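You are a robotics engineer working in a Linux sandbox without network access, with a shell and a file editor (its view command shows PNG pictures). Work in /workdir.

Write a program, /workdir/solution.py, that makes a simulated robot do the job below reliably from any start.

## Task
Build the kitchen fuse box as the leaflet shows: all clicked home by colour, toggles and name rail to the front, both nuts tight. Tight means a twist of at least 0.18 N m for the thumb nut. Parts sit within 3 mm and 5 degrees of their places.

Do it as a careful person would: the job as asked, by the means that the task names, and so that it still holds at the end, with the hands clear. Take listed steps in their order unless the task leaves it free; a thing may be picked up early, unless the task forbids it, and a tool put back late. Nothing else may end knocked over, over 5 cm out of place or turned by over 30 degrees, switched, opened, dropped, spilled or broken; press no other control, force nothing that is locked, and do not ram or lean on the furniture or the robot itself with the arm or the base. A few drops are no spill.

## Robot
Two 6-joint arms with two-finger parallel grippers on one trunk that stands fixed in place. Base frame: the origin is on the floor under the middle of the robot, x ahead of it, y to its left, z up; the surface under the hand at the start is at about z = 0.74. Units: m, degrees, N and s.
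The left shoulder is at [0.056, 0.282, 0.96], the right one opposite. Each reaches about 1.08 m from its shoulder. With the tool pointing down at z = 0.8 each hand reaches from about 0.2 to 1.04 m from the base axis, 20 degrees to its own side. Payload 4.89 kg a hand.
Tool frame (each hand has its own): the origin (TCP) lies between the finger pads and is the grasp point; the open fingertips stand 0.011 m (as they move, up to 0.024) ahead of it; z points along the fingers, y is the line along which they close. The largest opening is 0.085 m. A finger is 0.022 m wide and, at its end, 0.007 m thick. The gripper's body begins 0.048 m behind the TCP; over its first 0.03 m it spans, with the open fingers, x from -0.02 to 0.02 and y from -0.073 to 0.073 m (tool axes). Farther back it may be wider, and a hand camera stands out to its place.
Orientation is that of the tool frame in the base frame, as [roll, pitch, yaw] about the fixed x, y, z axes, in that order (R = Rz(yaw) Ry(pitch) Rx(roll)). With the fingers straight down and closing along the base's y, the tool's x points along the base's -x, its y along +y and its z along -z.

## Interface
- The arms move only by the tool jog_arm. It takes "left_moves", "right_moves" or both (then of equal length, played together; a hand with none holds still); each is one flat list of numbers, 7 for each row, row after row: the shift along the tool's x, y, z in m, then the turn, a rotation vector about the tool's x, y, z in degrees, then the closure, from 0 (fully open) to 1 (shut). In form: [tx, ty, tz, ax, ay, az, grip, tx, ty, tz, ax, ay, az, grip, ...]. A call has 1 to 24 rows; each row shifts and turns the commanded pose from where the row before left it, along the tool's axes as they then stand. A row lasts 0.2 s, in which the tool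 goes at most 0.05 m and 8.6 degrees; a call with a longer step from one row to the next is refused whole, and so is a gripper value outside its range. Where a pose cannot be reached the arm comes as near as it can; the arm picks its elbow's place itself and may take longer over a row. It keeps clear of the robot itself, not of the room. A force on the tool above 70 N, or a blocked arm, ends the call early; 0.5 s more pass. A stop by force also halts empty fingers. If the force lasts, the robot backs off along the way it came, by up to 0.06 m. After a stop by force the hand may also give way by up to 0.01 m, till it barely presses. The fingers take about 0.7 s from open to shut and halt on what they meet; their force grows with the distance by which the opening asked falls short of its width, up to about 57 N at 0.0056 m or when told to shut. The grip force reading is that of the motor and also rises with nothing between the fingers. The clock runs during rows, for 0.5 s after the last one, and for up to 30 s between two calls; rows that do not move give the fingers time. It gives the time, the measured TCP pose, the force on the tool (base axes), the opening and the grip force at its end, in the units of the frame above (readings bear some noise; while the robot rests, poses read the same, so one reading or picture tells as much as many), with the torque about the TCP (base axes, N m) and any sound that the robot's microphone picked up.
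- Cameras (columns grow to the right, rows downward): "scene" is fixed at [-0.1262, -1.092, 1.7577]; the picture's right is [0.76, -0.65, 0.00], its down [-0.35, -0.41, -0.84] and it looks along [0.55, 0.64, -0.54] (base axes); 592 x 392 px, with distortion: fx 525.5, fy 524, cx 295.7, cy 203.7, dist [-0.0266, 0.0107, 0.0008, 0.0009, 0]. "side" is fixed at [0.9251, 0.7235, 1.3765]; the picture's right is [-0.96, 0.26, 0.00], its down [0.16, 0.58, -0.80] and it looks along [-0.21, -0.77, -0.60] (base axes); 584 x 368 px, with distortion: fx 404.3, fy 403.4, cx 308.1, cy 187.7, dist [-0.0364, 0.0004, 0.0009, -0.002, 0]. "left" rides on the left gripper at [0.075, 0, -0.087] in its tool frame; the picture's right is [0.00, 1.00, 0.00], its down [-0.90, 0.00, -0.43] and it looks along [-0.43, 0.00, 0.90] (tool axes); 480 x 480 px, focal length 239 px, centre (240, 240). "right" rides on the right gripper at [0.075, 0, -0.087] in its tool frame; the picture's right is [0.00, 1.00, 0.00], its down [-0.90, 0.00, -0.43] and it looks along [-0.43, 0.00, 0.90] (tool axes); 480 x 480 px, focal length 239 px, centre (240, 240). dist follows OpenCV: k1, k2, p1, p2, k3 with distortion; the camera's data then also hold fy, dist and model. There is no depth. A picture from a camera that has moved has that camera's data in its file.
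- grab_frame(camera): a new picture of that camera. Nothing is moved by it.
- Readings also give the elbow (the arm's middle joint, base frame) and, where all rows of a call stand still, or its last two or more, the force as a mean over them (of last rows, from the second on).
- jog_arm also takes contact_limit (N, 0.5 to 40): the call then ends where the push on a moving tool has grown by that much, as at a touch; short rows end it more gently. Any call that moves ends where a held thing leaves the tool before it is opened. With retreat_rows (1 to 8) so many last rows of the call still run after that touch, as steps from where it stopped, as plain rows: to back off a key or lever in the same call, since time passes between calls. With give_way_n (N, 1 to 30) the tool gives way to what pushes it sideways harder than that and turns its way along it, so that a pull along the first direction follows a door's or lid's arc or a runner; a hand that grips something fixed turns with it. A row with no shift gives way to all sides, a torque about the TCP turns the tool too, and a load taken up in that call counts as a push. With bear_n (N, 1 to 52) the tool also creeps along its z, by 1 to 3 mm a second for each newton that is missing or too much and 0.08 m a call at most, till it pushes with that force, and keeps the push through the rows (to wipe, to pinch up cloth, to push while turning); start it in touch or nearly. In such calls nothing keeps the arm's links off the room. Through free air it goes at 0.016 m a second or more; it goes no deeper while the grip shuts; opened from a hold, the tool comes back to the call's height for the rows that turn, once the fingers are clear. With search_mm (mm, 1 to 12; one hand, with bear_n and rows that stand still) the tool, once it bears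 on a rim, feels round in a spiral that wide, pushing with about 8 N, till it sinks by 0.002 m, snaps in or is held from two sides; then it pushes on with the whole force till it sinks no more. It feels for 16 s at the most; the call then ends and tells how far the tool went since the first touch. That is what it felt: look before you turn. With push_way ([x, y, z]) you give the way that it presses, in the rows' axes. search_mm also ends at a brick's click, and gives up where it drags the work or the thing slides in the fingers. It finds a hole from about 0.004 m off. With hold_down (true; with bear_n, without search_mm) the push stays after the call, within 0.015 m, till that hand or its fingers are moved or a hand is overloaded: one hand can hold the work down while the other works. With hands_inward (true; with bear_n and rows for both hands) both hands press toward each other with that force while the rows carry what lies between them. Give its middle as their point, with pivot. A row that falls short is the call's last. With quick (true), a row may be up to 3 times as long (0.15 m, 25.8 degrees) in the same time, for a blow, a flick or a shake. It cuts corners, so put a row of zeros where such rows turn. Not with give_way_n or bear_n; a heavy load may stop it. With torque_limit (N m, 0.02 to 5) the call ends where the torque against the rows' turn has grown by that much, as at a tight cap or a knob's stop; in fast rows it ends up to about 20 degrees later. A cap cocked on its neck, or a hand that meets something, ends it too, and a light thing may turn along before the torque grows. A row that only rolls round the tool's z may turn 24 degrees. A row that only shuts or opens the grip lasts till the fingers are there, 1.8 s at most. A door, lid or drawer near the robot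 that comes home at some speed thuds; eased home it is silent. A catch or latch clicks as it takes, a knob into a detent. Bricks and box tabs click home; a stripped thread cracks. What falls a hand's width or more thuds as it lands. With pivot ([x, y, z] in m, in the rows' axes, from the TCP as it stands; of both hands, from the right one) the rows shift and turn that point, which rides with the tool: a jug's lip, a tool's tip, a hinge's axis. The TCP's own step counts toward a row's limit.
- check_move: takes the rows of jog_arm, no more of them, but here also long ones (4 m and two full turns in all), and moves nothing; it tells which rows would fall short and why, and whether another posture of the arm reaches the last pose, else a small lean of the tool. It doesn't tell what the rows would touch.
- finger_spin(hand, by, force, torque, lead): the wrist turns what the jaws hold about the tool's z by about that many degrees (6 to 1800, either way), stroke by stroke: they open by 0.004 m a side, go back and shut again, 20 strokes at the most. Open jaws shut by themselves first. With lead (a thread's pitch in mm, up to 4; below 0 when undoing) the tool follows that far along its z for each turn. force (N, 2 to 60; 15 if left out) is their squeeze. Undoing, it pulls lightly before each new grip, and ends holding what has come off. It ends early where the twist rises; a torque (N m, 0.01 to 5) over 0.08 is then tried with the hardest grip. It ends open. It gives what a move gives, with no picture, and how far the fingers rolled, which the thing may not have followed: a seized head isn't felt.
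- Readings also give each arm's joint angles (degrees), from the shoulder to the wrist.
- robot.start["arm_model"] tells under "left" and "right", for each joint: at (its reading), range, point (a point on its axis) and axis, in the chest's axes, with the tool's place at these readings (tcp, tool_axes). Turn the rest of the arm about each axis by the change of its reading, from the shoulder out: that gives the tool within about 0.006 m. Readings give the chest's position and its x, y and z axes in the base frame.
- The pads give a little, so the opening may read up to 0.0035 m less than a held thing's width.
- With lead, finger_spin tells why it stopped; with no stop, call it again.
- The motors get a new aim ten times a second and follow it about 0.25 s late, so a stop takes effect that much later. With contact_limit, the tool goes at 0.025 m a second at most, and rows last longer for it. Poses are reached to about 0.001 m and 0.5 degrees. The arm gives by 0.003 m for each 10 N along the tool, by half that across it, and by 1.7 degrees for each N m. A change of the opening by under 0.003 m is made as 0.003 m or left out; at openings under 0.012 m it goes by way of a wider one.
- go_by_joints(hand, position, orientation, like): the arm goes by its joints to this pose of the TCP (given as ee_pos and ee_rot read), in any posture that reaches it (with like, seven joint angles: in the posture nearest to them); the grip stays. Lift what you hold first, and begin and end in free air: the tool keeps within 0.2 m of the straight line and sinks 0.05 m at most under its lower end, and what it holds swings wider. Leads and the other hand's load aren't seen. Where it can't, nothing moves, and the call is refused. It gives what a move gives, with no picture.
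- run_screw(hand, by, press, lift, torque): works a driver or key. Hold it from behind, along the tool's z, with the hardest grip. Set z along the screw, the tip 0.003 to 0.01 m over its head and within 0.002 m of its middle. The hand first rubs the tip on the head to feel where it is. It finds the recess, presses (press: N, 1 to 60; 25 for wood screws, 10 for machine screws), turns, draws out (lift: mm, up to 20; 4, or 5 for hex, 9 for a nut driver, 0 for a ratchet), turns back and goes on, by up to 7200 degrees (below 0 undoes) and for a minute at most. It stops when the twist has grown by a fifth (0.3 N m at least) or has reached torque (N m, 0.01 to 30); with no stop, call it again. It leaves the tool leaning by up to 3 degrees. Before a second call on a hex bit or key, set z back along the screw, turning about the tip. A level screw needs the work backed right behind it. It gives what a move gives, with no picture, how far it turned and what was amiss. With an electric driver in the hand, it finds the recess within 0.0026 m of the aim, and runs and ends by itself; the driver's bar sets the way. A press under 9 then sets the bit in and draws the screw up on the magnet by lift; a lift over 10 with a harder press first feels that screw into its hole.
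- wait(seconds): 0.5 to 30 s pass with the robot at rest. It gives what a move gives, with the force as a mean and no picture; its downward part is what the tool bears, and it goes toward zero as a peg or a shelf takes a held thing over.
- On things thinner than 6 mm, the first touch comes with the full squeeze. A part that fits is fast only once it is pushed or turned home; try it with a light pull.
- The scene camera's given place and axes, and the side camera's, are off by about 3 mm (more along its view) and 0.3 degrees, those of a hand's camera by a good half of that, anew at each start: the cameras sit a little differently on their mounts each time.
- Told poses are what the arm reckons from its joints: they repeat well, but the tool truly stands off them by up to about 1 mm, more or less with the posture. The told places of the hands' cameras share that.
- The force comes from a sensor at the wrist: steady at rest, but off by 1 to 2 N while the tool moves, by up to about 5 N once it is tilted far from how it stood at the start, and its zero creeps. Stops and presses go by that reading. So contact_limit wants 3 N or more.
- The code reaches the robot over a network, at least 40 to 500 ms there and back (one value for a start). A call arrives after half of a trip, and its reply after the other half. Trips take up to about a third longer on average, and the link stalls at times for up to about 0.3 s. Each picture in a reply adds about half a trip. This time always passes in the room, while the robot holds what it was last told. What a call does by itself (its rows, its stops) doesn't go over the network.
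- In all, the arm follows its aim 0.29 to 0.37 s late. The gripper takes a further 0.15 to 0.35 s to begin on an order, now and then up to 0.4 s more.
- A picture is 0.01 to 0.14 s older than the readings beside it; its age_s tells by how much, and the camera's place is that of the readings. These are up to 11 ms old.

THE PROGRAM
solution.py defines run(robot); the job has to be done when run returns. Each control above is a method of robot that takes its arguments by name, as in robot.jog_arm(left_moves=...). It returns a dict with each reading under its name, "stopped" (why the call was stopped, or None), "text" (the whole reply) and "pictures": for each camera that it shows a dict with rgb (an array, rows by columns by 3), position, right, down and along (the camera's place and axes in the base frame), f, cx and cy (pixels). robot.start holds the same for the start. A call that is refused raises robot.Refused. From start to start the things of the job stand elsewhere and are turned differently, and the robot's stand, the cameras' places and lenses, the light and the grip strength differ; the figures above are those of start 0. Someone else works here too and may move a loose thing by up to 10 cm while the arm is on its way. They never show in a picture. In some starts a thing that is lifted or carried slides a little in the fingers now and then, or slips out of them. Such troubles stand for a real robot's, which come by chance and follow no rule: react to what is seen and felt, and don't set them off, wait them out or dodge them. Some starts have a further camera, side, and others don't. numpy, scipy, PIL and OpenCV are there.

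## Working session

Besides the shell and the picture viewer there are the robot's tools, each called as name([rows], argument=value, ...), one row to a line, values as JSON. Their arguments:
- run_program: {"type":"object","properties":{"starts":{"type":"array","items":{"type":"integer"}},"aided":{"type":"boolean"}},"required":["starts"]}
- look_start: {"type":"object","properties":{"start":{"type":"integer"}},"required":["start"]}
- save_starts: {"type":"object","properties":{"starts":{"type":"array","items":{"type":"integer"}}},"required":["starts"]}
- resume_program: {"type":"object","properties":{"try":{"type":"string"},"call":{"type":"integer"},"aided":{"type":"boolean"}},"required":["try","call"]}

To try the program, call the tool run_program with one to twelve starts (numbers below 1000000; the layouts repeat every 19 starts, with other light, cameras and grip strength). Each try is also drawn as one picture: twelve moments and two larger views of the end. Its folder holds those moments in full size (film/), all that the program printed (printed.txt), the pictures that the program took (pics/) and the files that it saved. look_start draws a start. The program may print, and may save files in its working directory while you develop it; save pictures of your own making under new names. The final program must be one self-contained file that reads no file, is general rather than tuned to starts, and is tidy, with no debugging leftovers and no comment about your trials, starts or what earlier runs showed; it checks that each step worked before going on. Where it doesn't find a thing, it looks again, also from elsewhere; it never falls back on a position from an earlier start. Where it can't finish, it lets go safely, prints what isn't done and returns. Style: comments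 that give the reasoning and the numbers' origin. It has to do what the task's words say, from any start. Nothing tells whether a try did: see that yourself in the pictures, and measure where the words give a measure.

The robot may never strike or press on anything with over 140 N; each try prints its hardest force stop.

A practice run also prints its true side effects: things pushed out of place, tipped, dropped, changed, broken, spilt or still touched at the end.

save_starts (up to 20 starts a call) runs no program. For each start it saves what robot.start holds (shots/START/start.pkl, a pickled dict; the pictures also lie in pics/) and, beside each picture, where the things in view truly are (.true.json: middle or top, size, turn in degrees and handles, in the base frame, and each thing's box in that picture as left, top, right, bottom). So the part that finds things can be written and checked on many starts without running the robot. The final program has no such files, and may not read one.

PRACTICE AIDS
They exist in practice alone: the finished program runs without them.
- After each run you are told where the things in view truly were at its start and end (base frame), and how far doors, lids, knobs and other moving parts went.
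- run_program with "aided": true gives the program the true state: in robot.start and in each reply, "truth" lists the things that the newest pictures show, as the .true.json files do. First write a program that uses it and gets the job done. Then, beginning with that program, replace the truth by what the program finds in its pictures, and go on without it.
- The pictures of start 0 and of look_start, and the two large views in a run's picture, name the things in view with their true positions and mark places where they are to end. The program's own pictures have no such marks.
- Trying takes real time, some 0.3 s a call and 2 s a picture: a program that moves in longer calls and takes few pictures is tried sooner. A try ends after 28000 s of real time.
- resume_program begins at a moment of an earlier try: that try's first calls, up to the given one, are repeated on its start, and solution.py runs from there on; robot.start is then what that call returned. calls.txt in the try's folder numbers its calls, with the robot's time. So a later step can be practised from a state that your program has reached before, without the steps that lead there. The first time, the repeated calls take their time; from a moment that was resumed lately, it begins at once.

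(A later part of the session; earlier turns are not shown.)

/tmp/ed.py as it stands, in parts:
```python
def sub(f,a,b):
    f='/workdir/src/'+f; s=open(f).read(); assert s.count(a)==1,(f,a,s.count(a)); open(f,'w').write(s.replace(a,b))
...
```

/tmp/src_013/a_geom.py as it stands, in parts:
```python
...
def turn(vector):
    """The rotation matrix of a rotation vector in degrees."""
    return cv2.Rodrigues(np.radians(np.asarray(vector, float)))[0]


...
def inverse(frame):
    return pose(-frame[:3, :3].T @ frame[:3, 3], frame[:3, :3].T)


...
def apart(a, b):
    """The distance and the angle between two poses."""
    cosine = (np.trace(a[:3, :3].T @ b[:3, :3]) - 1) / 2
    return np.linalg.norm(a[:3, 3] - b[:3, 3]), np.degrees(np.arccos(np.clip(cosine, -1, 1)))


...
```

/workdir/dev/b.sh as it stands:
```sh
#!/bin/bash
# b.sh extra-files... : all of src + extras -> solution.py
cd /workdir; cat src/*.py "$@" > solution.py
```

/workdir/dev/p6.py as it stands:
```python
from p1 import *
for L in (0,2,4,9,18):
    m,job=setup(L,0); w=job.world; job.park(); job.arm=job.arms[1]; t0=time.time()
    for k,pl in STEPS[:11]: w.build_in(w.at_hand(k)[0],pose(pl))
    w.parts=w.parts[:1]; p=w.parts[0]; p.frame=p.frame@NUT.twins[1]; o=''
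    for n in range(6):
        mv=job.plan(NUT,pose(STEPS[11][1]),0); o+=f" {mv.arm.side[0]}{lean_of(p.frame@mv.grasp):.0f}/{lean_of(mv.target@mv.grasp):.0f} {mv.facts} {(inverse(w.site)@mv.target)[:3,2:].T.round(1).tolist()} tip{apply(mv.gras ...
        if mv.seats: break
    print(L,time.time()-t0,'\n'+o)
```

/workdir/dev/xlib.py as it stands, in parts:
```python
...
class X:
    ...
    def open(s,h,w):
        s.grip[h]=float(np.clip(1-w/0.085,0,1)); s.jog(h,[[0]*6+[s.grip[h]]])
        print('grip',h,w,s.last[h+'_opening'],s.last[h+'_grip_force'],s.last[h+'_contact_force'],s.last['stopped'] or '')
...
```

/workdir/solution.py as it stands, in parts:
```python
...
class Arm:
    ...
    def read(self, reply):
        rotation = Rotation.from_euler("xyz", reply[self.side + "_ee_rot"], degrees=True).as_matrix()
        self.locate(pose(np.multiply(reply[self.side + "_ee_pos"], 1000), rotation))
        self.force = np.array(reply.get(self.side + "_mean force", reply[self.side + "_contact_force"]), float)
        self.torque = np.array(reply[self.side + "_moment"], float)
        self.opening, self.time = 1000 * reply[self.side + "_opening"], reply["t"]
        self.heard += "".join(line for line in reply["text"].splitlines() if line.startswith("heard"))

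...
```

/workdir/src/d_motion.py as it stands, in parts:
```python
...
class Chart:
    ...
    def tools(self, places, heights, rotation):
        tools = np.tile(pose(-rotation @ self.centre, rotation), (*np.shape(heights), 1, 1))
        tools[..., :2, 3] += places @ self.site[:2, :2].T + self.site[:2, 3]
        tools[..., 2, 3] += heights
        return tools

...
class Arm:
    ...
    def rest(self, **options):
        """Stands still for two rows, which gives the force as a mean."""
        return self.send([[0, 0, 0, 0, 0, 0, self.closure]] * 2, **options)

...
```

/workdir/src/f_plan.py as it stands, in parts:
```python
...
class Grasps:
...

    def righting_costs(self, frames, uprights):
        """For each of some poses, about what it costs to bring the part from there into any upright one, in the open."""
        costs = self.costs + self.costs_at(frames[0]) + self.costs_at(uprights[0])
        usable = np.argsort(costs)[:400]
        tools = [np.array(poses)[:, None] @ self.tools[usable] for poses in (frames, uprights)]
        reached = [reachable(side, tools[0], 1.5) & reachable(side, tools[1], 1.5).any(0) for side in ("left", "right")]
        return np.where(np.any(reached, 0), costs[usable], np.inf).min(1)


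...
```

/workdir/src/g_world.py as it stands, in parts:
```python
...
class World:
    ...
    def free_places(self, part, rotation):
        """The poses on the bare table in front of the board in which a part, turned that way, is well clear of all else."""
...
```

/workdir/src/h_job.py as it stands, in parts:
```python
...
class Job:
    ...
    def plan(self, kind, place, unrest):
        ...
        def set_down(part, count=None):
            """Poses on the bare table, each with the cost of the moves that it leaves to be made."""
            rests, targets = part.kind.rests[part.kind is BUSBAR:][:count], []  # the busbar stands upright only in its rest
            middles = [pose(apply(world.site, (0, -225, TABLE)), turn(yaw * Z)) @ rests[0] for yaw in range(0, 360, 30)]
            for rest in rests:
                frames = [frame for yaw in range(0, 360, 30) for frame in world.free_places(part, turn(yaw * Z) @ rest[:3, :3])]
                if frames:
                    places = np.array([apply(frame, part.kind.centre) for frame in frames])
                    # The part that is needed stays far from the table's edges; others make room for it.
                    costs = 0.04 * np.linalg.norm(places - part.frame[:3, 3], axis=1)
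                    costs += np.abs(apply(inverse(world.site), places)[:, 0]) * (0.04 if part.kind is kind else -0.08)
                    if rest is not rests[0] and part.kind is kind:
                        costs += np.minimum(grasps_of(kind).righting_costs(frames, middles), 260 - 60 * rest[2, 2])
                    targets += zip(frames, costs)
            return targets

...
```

```bash
cd /workdir/dev; export OMP_NUM_THREADS=1 OPENBLAS_NUM_THREADS=1; cat ed.py; python - <<'E'
from ed import *
sub('f_plan.py','''    def righting_costs(self, frames, uprights):
        """For each of some poses, about what it costs to bring the part from there into any upright one, in the open."""''','''    def righting_costs(self, frames, uprights, site):
        """For each of some poses in front of the board, about what it costs to bring the part into any upright one."""''')
sub('f_plan.py','''        return np.where(np.any(reached, 0), costs[usable], np.inf).min(1)''','''        # A hand whose body, 130 mm behind the TCP, leans over toward the box may well lack room there.
        cramped = (inverse(site) @ tools[0] @ (0, 0, -130, 1))[..., 1] > -160
        return np.where(np.any(reached, 0), costs[usable] + 40 * cramped, np.inf).min(1)''')
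sub('h_job.py','''righting_costs(frames, middles), 260''','''righting_costs(frames, middles, world.site), 260''')
sub('h_job.py','''                frames = [frame for yaw in range(0, 360, 30) for frame in world.free_places(part, turn(yaw * Z) @ rest[:3, :3])]
''','''                frames = [frame for yaw in range(0, 360, 30) for frame in world.free_places(part, turn(yaw * Z) @ rest[:3, :3])
                          if max(apart(frame, part.frame)) > 12]
''')
E
timeout 500 python p6.py
```

```text
def sub(f,a,b):
    f='/workdir/src/'+f; s=open(f).read(); assert s.count(a)==1,(f,a,s.count(a)); open(f,'w').write(s.replace(a,b))
def between(f,a,b,new):
    f='/workdir/src/'+f; s=open(f).read(); assert s.count(a)==1,(f,a,s.count(a)); i=s.index(a); j=s.index(b,i) if b else len(s); open(f,'w').write(s[:i]+new+s[j:])
0 3.0519211292266846 
 l50/40 (0, 0) cost 201 tests 9/414 room 1.8 3.6 zone 1 [[-1.0, 0.0, 0.0], [7.0, -225.0, 2.4]] tip[-2.5  0.   3.9]
 l40/50 (0, 0) cost 92 tests 2/1720 room 3.6 1.7 zone 1 [[0.0, 0.0, 1.0], [0.0, -225.0, -10.7]] tip[-2.5  0.  10.1]
 l0/0 (0, 0) cost 32 tests 2/506 room 6.0 6.0 zone 0 [[0.0, 0.0, 1.0], [-100.0, 0.0, 86.5]] tip[0.  0.  6.5]

2 2.92628812789917 
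 r30/60 (0, 0) cost 180 tests 18/461 room 3.0 4.4 zone 1 [[-1.0, 0.0, 0.0], [7.0, -225.0, 2.4]] tip[0.8 0.  5.6]
 r40/50 (0, 0) cost 91 tests 2/1385 room 3.6 1.7 zone 1 [[0.0, 0.0, 1.0], [0.0, -225.0, -10.7]] tip[-2.5  0.  10.1]
 r0/0 (0, 0) cost 32 tests 7/484 room 6.0 6.0 zone 0 [[0.0, 0.0, 1.0], [-100.0, 0.0, 86.5]] tip[-0.   0.   6.5]

4 3.150040864944458 
 l50/40 (0, 0) cost 201 tests 9/395 room 1.8 3.6 zone 1 [[-1.0, 0.0, 0.0], [7.0, -225.0, 2.4]] tip[-2.5  0.   3.9]
 l40/50 (0, 0) cost 92 tests 2/1685 room 3.6 1.7 zone 1 [[0.0, 0.0, 1.0], [0.0, -225.0, -10.7]] tip[-2.5  0.  10.1]
 l0/0 (0, 0) cost 32 tests 2/506 room 6.0 6.0 zone 0 [[0.0, 0.0, 1.0], [-100.0, 0.0, 86.5]] tip[0.  0.  6.5]

9 3.114440441131592 
 l50/40 (0, 0) cost 202 tests 9/353 room 1.8 3.6 zone 1 [[-0.9, 0.5, 0.0], [6.1, -228.5, 2.4]] tip[-2.5  0.   3.9]
 l40/50 (0, 0) cost 91 tests 2/1595 room 3.6 1.7 zone 1 [[0.0, 0.0, 1.0], [0.0, -225.0, -10.7]] tip[-2.5  0.  10.1]
 l0/0 (0, 0) cost 33 tests 4/552 room 6.0 6.0 zone 0 [[0.0, 0.0, 1.0], [-100.0, 0.0, 86.5]] tip[0.  0.  6.5]

18 3.2552433013916016 
 l50/40 (0, 0) cost 201 tests 8/371 room 1.8 3.6 zone 1 [[-1.0, 0.0, 0.0], [7.0, -225.0, 2.4]] tip[-2.5  0.   3.9]
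 l40/50 (0, 0) cost 92 tests 2/1591 room 3.6 1.7 zone 1 [[0.0, 0.0, 1.0], [0.0, -225.0, -10.7]] tip[-2.5  0.  10.1]
 l0/0 (0, 0) cost 32 tests 2/264 room 6.0 6.0 zone 0 [[0.0, 0.0, 1.0], [-100.0, 0.0, 86.5]] tip[-0.   0.   6.5]
```

```bash
cd /workdir/dev; export OMP_NUM_THREADS=1 OPENBLAS_NUM_THREADS=1; (timeout 560 python p1.py 7,18,9,0,1,2,3,4,5,6 > ../tmp/p1a.txt 2>&1 &) ; timeout 560 python p1.py 8,10,11,12,13,14,15,16,17 > ../tmp/p1b.txt 2>&1; sleep 20; cat ../tmp/p1a.txt ../tmp/p1b.txt | sed -E 's/\[[0-9,]+\]//g' | cut -c1-260
```

```text
7 0 t=309 cpu=20 R40/50(154)L80/10(184) L10/10(118)(-10, 0)L40/50(98)L0/0(22) L0/0(99)L70/20(119) R10/10(80) R0/0(35) R0/0(23) R0/0(20) R0/0(38) R0/0(22) L0/0(52) L0/0(22) L0/0(29) L0/0(31)
7 1 t=316 cpu=14 R40/40(170)R40/50(99)L0/0(51) L40/50(117)(-10, 0)L0/0(22) L30/60(130)L0/0(19) R10/10(80) R0/0(35) R0/0(23) R0/0(20) R0/0(38) R0/0(22) L0/0(52) L0/0(22) L0/0(29) L0/0(31)
18 0 t=371 cpu=40 R40/50(151)R50/40(62)R20/20(72) L0/0(55)!coverL50/50(201)(20, 0)L40/50(99)R0/0(56) R20/70(105)R0/0(19) R0/0(24) R0/0(20) R0/0(22) R0/0(20) R0/0(40) R0/0(21) L0/0(53) L0/0(22) L0/0(30) R0/0(62)
18 1 t=332 cpu=15 R30/30(155)R40/50(99)R20/20(75) L40/40(214)(-10, 0)L60/30(98)R0/0(56) R60/30(135) R0/0(21) R0/0(20) R0/0(22) R0/0(20) R0/0(37) R0/0(21) L0/0(53) L0/0(22) L0/0(30) R0/0(62)
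9 0 t=326 cpu=14 R10/10(142)NoneR40/50(98)R10/10(48) R40/40(162)R60/30(98)R0/0(23) R40/50(75)R0/0(18) R0/0(21) R0/0(20) R0/0(21) R0/0(20) R0/0(36) R0/0(21) L0/0(58) L10/10(51) L0/0(31) R0/0(61)
9 1 t=318 cpu=14 R10/10(142)NoneR40/50(98)R10/10(49) R40/40(164)R40/50(96)R0/0(22) R50/40(72)R0/0(13) R0/0(24) R0/0(20) R0/0(21) R0/0(20) R0/0(40) R0/0(21) L0/0(58) L10/10(51) L0/0(31) R0/0(61)
0 0 t=299 cpu=13 L40/50(146)L0/0(22) L10/10(123)L40/50(99)L0/0(22) L60/30(146) R0/0(54) R0/0(20) R0/0(22) R0/0(20) R0/0(37) R0/0(21) L0/0(52) L0/0(22) L0/0(30) L0/0(32)
0 1 t=314 cpu=14 R10/10(122)R40/50(99)R0/0(22) R10/10(123)R40/50(99)R0/0(22) R40/50(99)R0/0(18) R0/0(21) R0/0(20) R0/0(22) R0/0(20) R0/0(37) R0/0(21) L0/0(52) L0/0(22) L0/0(30) L0/0(32)
1 0 t=306 cpu=12 R30/60(118)R0/0(23) L0/0(144)L60/30(98)L0/0(23) L60/30(143) R0/0(54) R0/0(20) R0/0(22) R0/0(20) R0/0(37) R0/0(22) L0/0(52) L0/0(22) L0/0(29) L0/0(31)
1 1 t=336 cpu=12 R0/0(112)R40/50(97)R0/0(23) L0/0(143)L40/50(99)L0/0(21) R40/50(135)R0/0(19) R0/0(24) R0/0(20) R0/0(22) R0/0(20) R0/0(41) R0/0(22) L0/0(52) L0/0(22) L0/0(29) L0/0(31)
2 0 t=252 cpu=10 R0/0(19) R0/0(114)R40/50(99)R0/0(22) R0/0(12) R0/0(24) R0/0(20) R0/0(21) R0/0(21) R0/0(40) R0/0(21) R0/0(23) R0/0(37) R0/0(29) R0/0(30)
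2 1 t=252 cpu=11 R0/0(19) R0/0(113)R40/50(98)R0/0(22) R0/0(12) R0/0(24) R0/0(20) R0/0(21) R0/0(21) R0/0(40) R0/0(21) R0/0(23) R0/0(37) R0/0(29) R0/0(30)
3 0 t=300 cpu=12 R10/10(119)R60/30(97)R0/0(23) R30/30(153)R60/30(99)R0/0(23) R0/0(12) R0/0(24) R0/0(20) R0/0(21) R0/0(20) R0/0(40) R0/0(21) R0/0(30) L0/0(53) L0/0(30) L0/0(32)
3 1 t=282 cpu=10 R30/60(118)R0/0(21) R40/50(149)R50/40(61)R0/0(20) R0/0(12) R0/0(21) R0/0(20) R0/0(21) R0/0(20) R0/0(36) R0/0(21) R0/0(30) L0/0(53) L0/0(30) L0/0(32)
4 0 t=322 cpu=13 R10/10(117)R40/50(97)R0/0(22) R20/20(136)R40/50(100)R0/0(22) R40/50(103)R0/0(13) R0/0(24) R0/0(20) R0/0(21) R0/0(20) R0/0(40) R0/0(21) L0/0(53) L0/0(22)None L0/0(30) R0/0(62)
4 1 t=327 cpu=13 R10/10(116)R40/50(98)R0/0(24) R20/20(137)R40/50(99)R0/0(22) R50/40(79)R0/0(20) R0/0(21) R0/0(20) R0/0(21) R0/0(20) R0/0(37) R0/0(21) L0/0(53) L0/0(22)None L0/0(30) R0/0(62)
5 0 t=335 cpu=15 R20/20(50)!earth leakage switchR10/10(118)R40/50(99)R0/0(22) L0/0(146)L40/50(97)L0/0(22) L70/20(120) R0/0(54) R0/0(20) R0/0(22) R0/0(20) R0/0(37) R0/0(22) L0/0(53) L0/0(22) L0/0(29) L0/0(31)
8 0 t=334 cpu=20 R0/0(14)!earth leakage switchR0/0(112)R40/50(98)R0/0(24) R0/0(107)R40/50(97)R0/0(23) R20/70(104)R0/0(19) R0/0(24) R0/0(20) R0/0(22) R0/0(20) R0/0(40) R0/0(21) L0/0(52) L0/0(22) L0/0(30) L0/0(31)
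8 1 t=299 cpu=12 R0/0(111)R40/50(99)R0/0(23) R30/60(118)R0/0(22) L60/30(167) R0/0(54) R0/0(20) R0/0(22) R0/0(20) R0/0(37) R0/0(21) L0/0(52) L0/0(22) L0/0(30) L0/0(31)
10 0 t=304 cpu=13 R0/0(108)R40/50(97)R0/0(24) R30/60(121)R0/0(22) R10/80(149)R0/0(20) R0/0(21) R0/0(20) R0/0(22) R0/0(21) R0/0(37) R0/0(21) L0/0(52) L0/0(22) L0/0(30) L0/0(31)
10 1 t=298 cpu=14 R30/60(119)R0/0(23) R0/0(112)R60/30(98)R0/0(23) R30/60(87)NoneR0/0(13) R0/0(24) R0/0(20) R0/0(22) R0/0(21) R0/0(40) R0/0(21) L0/0(52) L0/0(22) L0/0(30) L0/0(31)
11 0 t=303 cpu=13 L30/60(157)L0/0(22) L0/0(116)L40/50(103)L0/0(21) L40/50(95)L0/0(12) R0/0(54) R0/0(20) R0/0(22) R0/0(21) R0/0(37) R0/0(21) L0/0(52) L0/0(22) L0/0(30) L0/0(31)
11 1 t=286 cpu=12 R40/50(117)R0/0(22) R30/60(122)R0/0(22) R40/50(72)R0/0(13) R0/0(24) R0/0(20) R0/0(22) R0/0(21) R0/0(40) R0/0(21) L0/0(52) L0/0(22) L0/0(30) L0/0(31)
12 0 t=304 cpu=14 R20/20(145)R30/60(103)L0/0(52) L0/0(98)L40/50(99)L0/0(22) L0/0(11) R0/0(54) R0/0(20) R0/0(22) R0/0(20) R0/0(38) R0/0(22) L0/0(52) L0/0(22) L0/0(29) L0/0(32)
12 1 t=295 cpu=13 R20/20(145)R40/50(99)L0/0(51) L40/50(107)L0/0(22) L0/0(11) R0/0(54) R0/0(20) R0/0(22) R0/0(20) R0/0(38) R0/0(22) L0/0(52) L0/0(22) L0/0(29) L0/0(32)
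13 0 t=320 cpu=14 R20/20(137)R40/50(99)R10/10(50) L30/30(187)L40/50(99)L10/10(49) L10/10(39) R0/0(54) R0/0(20) R0/0(22) R0/0(20) R0/0(37) R0/0(21) L0/0(53) L0/0(22) L0/0(30) R0/0(62)
13 1 t=302 cpu=13 L40/50(146)L0/0(22) L30/30(158)L40/50(99)L10/10(48) L10/10(39) R0/0(54) R0/0(20) R0/0(22) R0/0(20) R0/0(37) R0/0(21) L0/0(53) L0/0(22) L0/0(30) R0/0(62)
14 0 t=315 cpu=14 R0/0(109)R60/30(97)R0/0(23) R10/10(118)R40/50(97)R0/0(22) R40/50(92)R0/0(13) R0/0(24) R0/0(20) R0/0(22) R0/0(20) R0/0(40) R0/0(21) L0/0(52) L0/0(22) L0/0(30) L0/0(31)
14 1 t=318 cpu=14 R0/0(110)R40/50(98)R0/0(22) R10/10(117)R40/50(97)R0/0(22) R10/10(141)R60/30(132) R0/0(24) R0/0(20) R0/0(22) R0/0(20) R0/0(40) R0/0(21) L0/0(52) L0/0(22) L0/0(30) L0/0(31)
15 0 t=313 cpu=12 R10/10(119)R60/30(96)R0/0(23) R40/50(115)R0/0(21) R40/50(86)R0/0(13) R0/0(24) R0/0(20) R0/0(21) R0/0(20) R0/0(40) R0/0(21) R0/0(30) L0/0(53) L0/0(31) R0/0(61)
15 1 t=333 cpu=15 R10/10(120)R40/50(97)R0/0(22) R30/30(137)R40/50(98)R0/0(22) R0/0(119)R70/20(126) R0/0(24) R0/0(20) R0/0(21) R0/0(20) R0/0(40) R0/0(21) R0/0(30) L0/0(53) L0/0(31) R0/0(61)
16 0 t=299 cpu=11 R0/0(113)R40/50(103)R0/0(21) R40/50(124)R0/0(22) R30/60(81)R0/0(13) R0/0(24) R0/0(20) R0/0(21) R0/0(21) R0/0(40) R0/0(21) R0/0(23) R0/0(37) R0/0(29) R0/0(30)
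16 1 t=317 cpu=12 R0/0(112)R60/30(103)R0/0(23) R0/0(114)R40/50(107)R0/0(24) R40/50(71)R0/0(13) R0/0(24) R0/0(20) R0/0(21) R0/0(21) R0/0(40) R0/0(21) R0/0(23) R0/0(37) R0/0(29) R0/0(30)
17 0 t=343 cpu=15 R0/0(13)!earth leakage switchR0/0(111)R40/50(97)R0/0(24) L10/10(153)L40/50(97)L0/0(22) R20/70(136)R0/0(15) R0/0(24) R0/0(20) R0/0(22) R0/0(20) R0/0(40) R0/0(21) L0/0(52) L0/0(22) L0/0(30) L0/0(32)
17 1 t=304 cpu=12 R30/60(118)R0/0(23) L10/10(157)L60/30(97)L0/0(23) L60/30(135) R0/0(54) R0/0(20) R0/0(22) R0/0(20) R0/0(37) R0/0(21) L0/0(52) L0/0(22) L0/0(30) L0/0(32)
```

```bash
cd /workdir/dev; export OMP_NUM_THREADS=1 OPENBLAS_NUM_THREADS=1; cat ../tmp/p1a.txt | tail -3 | sed -E 's/\[[0-9,]+\]//g' | cut -c1-260; sed -n 1,200p toy.py
```

```text
4 1 t=327 cpu=13 R10/10(116)R40/50(98)R0/0(24) R20/20(137)R40/50(99)R0/0(22) R50/40(79)R0/0(20) R0/0(21) R0/0(20) R0/0(21) R0/0(20) R0/0(37) R0/0(21) L0/0(53) L0/0(22)None L0/0(30) R0/0(62)
5 0 t=335 cpu=15 R20/20(50)!earth leakage switchR10/10(118)R40/50(99)R0/0(22) L0/0(146)L40/50(97)L0/0(22) L70/20(120) R0/0(54) R0/0(20) R0/0(22) R0/0(20) R0/0(37) R0/0(22) L0/0(53) L0/0(22) L0/0(29) L0/0(31)
5 1 t=318 cpu=12 R30/60(119)R0/0(23) L0/0(145)L40/50(99)L0/0(21) L40/50(91)L0/0(20) R0/0(54) R0/0(20) R0/0(22) R0/0(20) R0/0(37) R0/0(22) L0/0(53) L0/0(22) L0/0(29) L0/0(31)
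# toy world with rendered pictures: runs the whole program offline to find logic errors. usage: toy.py layout seed droprate [first step] [last step]
from p1 import *
import traceback; R_=Rotation
G=data.LAST
class Toy(Mock):
    def __init__(s,L,seed,rate):
        super().__init__(L); s.rng=np.random.default_rng(seed); s.rate=rate
        _,job=setup(L,seed%2); s.things=job.world.parts; s.box=job.world.site; s.held=None; s.heard=''; s.spun=0; s.cpu=0; s.sunk=0
        s.start=dict(s.start); s.start['pictures']={h:s.shot(h) for h in s.T}
    def tool(s,h): return pose(s.T[h][0]*1000,s.T[h][1])
    def scene(s,wo=None): return [(WORKPLACE,s.box),(BASE.shape,s.box)]+[(p.kind.shape,p.frame) for p in s.things if p is not wo]
    def shot(s,h):
        t0=time.process_time(); cam=s.tool(h)@CAMERA; u=np.indices((480,480))[::-1].reshape(2,-1).T+0.5
        rays=unit(np.c_[(u-240)/239,np.ones(len(u))])@cam[:3,:3].T; im=np.zeros((len(u),3)); sc=s.scene()
        for i in range(0,len(u),20000):
            _,c,n,_=trace(sc,cam[:3,3],rays[i:i+20000]); im[i:i+20000]=shaded(c,n)*(1+0.08*n[:,:1]+0.04*n[:,1:2])
        im=cv2.GaussianBlur(im.reshape(480,480,3),(0,0),0.7)+s.rng.normal(0,3,(480,480,3)); s.cpu+=time.process_time()-t0
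        return dict(rgb=im.clip(0,255).astype(np.uint8),position=cam[:3,3]/1000,right=cam[:3,0],down=cam[:3,1],along=cam[:3,2],f=239.,cx=240.,cy=240.)
    def grab_frame(s,camera): s.t+=.4; return dict(pictures={camera:s.shot(camera)})
    def seat_of(s,p):
        for k,pl in STEPS:
            f=s.box@pose(pl)
            if k is p.kind and np.linalg.norm((f-p.frame)[:2,3])<3 and p.frame[2,2]>.99: return f
    def floor(s,p):
        f=s.seat_of(p)
        if f is not None: return p.frame[2,3]-f[2,3]-(max(0,7.9-s.spun/360) if p.kind is NUT else 0 if p.kind is COVER or getattr(p,'home',0) else 1.2)
        pts=apply(p.frame,p.kind.bulk.edge_points); return (pts[:,2]-ground_under(pts,[(Shape2,s.box)])).min()
    def fall(s,p):
        c=apply(p.frame,p.kind.centre)
        for i in range(200):
            r=p.kind.rests[s.rng.integers(p.kind is BUSBAR,len(p.kind.rests))] if p.kind is not COVER else p.kind.rests[0]
            f=pose((*(c[:2]+s.rng.normal(0,20+i,2)),MAT+50),turn(s.rng.uniform(0,360)*Z))@r; pts=apply(f,p.kind.bulk.edge_points); g=ground_under(pts,s.scene(p))
            if np.ptp(g)<1 and g.min()>MAT-12 and g.max()<MAT+1: break
        p.frame=shifted(f,(g-pts[:,2]).max()*Z); print('  fell',p.kind.name,(inverse(s.box)@p.frame)[:3,3],p.frame[2,:3])
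    def jog_arm(s,**k):
        h='left' if 'left_moves' in k else 'right'; rows=np.reshape(k[h+'_moves'],(-1,7)); stopped=None; heard=''; s.calls+=1; s.t+=.8; assert 1<=len(rows)<=24
        drop=s.rng.integers(len(rows)) if s.held and len(rows)>11 and not k.get('torque_limit') and s.rng.random()<s.rate else -1
        for i,r in enumerate(rows):
            assert np.linalg.norm(r[:3])<=.05 and (np.linalg.norm(r[3:6])<=8.6 or not r[:5].any() and abs(r[5])<=24) and 0<=r[6]<=1,r
            n=int(np.linalg.norm(r[:3])/.001)+1 if s.held and len(rows)<8 else 1; s.t+=max(.2,np.linalg.norm(r[:3])/.025*('contact_limit' in k))
            for _ in range(n):
                p,R=s.T[h]; s.T[h]=(p+R@r[:3]/n,R@R_.from_rotvec(r[3:6]/n,degrees=True).as_matrix())
                up=min(s.sunk,max(0,(R@r[:3])[2]/n)); s.sunk-=up; s.T[h]=(s.T[h][0]-up*Z,s.T[h][1])
                if s.held:
                    part,hold=s.held; part.frame=s.tool(h)@hold
                    if part.kind is NUT and s.seat_of(part) is not None and not r[:5].any():
                        s.spun+=r[5]
                        if s.spun>7.9*360 and k.get('torque_limit'): stopped='torque'
                    gap=s.floor(part) if len(rows)<8 else 1
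                    if gap<-0.01 and (R@r[:3])[2]<0:
                        if 'contact_limit' not in k and s.seat_of(part) is not None and part.kind not in (NUT,COVER): part.home=1; heard='heard: snap'; gap=min(0,s.floor(part))
                        s.T[h]=(s.T[h][0]-gap*Z/1000,s.T[h][1]); part.frame=s.tool(h)@hold
                        if 'contact_limit' in k: stopped='touch'; break
                        s.sunk-=gap/1000
            want=.085*(1-r[6])
            if i==drop: part=s.held[0]; s.held=None; s.fall(part); s.w[h]=0; stopped='left'; break
            if s.held and want>s.w[h]+.001:
                part=s.held[0]; s.held=None
                if s.seat_of(part) is None and s.floor(part)>4: print('  released at',(inverse(s.box)@part.frame)[:3,3],part.frame[2,:3]); s.fall(part)
                elif part.kind is not NUT and s.seat_of(part) is not None: part.frame=shifted(part.frame,-s.floor(part)*Z)
                elif part.kind is NUT and s.seat_of(part) is not None: part.frame=shifted(part.frame,-s.floor(part)*Z)
            if not s.held:
                if want<s.w[h]-.002 and r[6]==1:
                    for part in s.things:
                        q=apply(inverse(s.tool(h))@part.frame,SKIN(part.kind)); tip=reach_of_tips(20); q=q[(abs(q[:,0])<11)&(q[:,2]<tip-1)&(q[:,2]>tip-37)&(abs(q[:,1])<s.w[h]*500+.5)]
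                        if len(q) and s.w[h]>.05 or len(q) and np.ptp(q[:,1])>3:
                            for _ in range(2):
                                tip=reach_of_tips(min(85,np.ptp(q[:,1]))); q=apply(inverse(s.tool(h))@part.frame,SKIN(part.kind)); q=q[(abs(q[:,0])<11)&(q[:,2]<tip-1)&(q[:,2]>tip-37)&(abs(q[:,1])<s.w[h]*500+.5)]
                                if not len(q): break
                            if not len(q): continue
                            hold=shifted(inverse(s.tool(h))@part.frame,-(q[:,1].max()+q[:,1].min())/2*Y); a=np.abs(hold[1,:3]).argmax(); ax=hold[:3,a]*np.sign(hold[1,a])
                            if part.kind is not NUT: hold=turned(hold,np.degrees(np.cross(ax,Y)),15*Z)
                            s.held=(part,hold); want=np.ptp(q[:,1])/1000*(ax[1]>.995 or part.kind is NUT) or G['JOB'].width/1000
                            if part.kind is NUT and s.seat_of(part) is None: s.spun=0
                            break
                s.w[h]=want
            if stopped: break
        r=s.reply(); r.update(stopped=stopped,text=heard); s.sunk*=bool(s.held); r[h+'_contact_force']=[0,0,1900*s.sunk]
        if s.spun>7.9*360: r[h+'_moment']=[0,0,.45]
        return r
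    def finger_spin(s,hand,**k): s.spun=3000; s.held=None; s.w[hand]=.035; r=s.reply(); r['stopped']='twist'; r['text']='torque asked for'; return r
Shape2=Shape(FURNITURE[:2]); SKIN=functools.lru_cache(None)(lambda k:skin(k.solids+[box((900,950),(0,1),(0,1),'black')],1.5))
if __name__=='__main__':
    L,seed,rate=int(sys.argv[1]),int(sys.argv[2]),float(sys.argv[3]); toy=Toy(L,seed,rate)
    G['log']=lambda *a: print('%5.0f'%toy.t,*a,flush=True) if not a[0].startswith(('   press','   box','   held','   carry','   shut','   contact','   tighten','   put','   regrip')) else None
    if len(sys.argv)>4:
        G['STEPS']=[STEPS[i] for i in eval(sys.argv[4])]; G['log']=lambda *a: print('%5.0f'%toy.t,*a,flush=True)
    G['note']=lambda *a:None; G['find_mount']=lambda shot:CAMERA.copy()
    pick=Job.pick
    def pick2(self,m): G['JOB']=m; pick(self,m)
    Job.pick=pick2; t0=time.process_time()
    G['run'](toy); print('END t',toy.t,'cpu',time.process_time()-t0-toy.cpu)
```

```bash
cd /workdir/dev; export OMP_NUM_THREADS=1 OPENBLAS_NUM_THREADS=1; (timeout 400 python toy.py 3 1 0 "[2,3]" > ../tmp/t1.txt 2>&1 &); timeout 400 python toy.py 2 0 0 "[10,11]" 2>&1 | tail -25 | cut -c1-200; tail -8 ../tmp/t1.txt | cut -c1-200
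```

```text
   44  plan thumb nut right seat (0, 0) cost 29 tests 2/506 room 6.0 6.0 zone 0 lean 0 0 w 27.0 43 37 tip [-0.   0.   6.5]
   47    review thumb nut 0.86 1.00 [ 0.1 -0.2  0. ] [ 0. -0.  0.]
   51    shut 26.77710597916394 [0. 0. 0.]
   53    carry (15, 119)
   57    box 0.97 0.44 [-0.1  0.   0. ] [-0.  0.  0.]
   57    held 0.91 other 0.91 moved [-0.1  0.  -0.1] [-0.1  0.  -0.1] [-0.  0.  0.]
   59    box 0.97 0.44 [-0.1  0.   0. ] [0. 0. 0.]
   59    held 0.89 other 0.89 moved [ 0. -0. -0.] [ 0.  -0.  -0.1] [ 0.  0. -0.]
   62    contact [-0.  -0.   7.9] [0. 0. 0.]
   63    press 8 [0.  0.  8.1] [0. 0. 0.] 
   64    gap 7.859784120783729
   68    regrip 26.809482422421947 [0. 0. 0.] [0. 0. 0.] -166.06654577474305
   72    stroke 331.8 [0. 0. 0.] [0. 0. 0.] 
   76    regrip 26.809501974452814 [0. 0. 0.] [0. 0. 0.] -165.96654577474305
   80    stroke 331.8 [0. 0. 0.] [0. 0. 0.] 
   85    regrip 26.90757635734373 [0. 0. 0.] [0. 0. 0.] -165.96654577474305
   88    stroke 331.8 [0. 0. 0.] [0. 0. 0.] 
   93    regrip 26.961876099238662 [0. 0. 0.] [0. 0. 0.] -166.06654577474305
   96    stroke 331.8 [0. 0. 0.] [0. 0. 0.] 
  101    regrip 26.9842054610289 [0. 0. 0.] [0. 0. 0.] -165.96654577474305
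  105    stroke 331.8 [0. 0. 0.] [0. 0. 0.] 
  109    regrip 27.00036526363785 [0. 0. 0.] [0. 0. 0.] -165.96654577474305
  113    stroke 331.8 [0. 0. 0.] [0. 0. 0.] 
The fuse box is built.
END t 121.03420024878659 cpu 11.602612707000002
   53    carry (30, 50)
   61    box 0.87 0.77 [ 0.2 -0.   0.1] [-0. -0.  0.]
   61    held 0.87 other 0.87 moved [-0.1 -0.   0. ] [-0.1 -0.  -0. ] [ 0.  -0.1 -0. ]
   67    box 0.87 0.78 [ 0.2  0.  -0. ] [-0. -0. -0.]
   67    held 0.89 other 0.88 moved [ 0.1 -0.   0. ] [ 0.2 -0.   0. ] [-0.   0.2  0. ]
   70    contact [-0.  -0.1  1.2] [0. 0. 0.]
   72    press 14 [ 0.   0.  11.8] [ 0.   0.  -1.2] heard: snap
   73    gap -0.01270336408606454
```

```bash
cd /workdir; dev/b.sh dev/wrap.py dev/e8.py; python -c "import ast;ast.parse(open('solution.py').read())"
```

```text
(no output)
```

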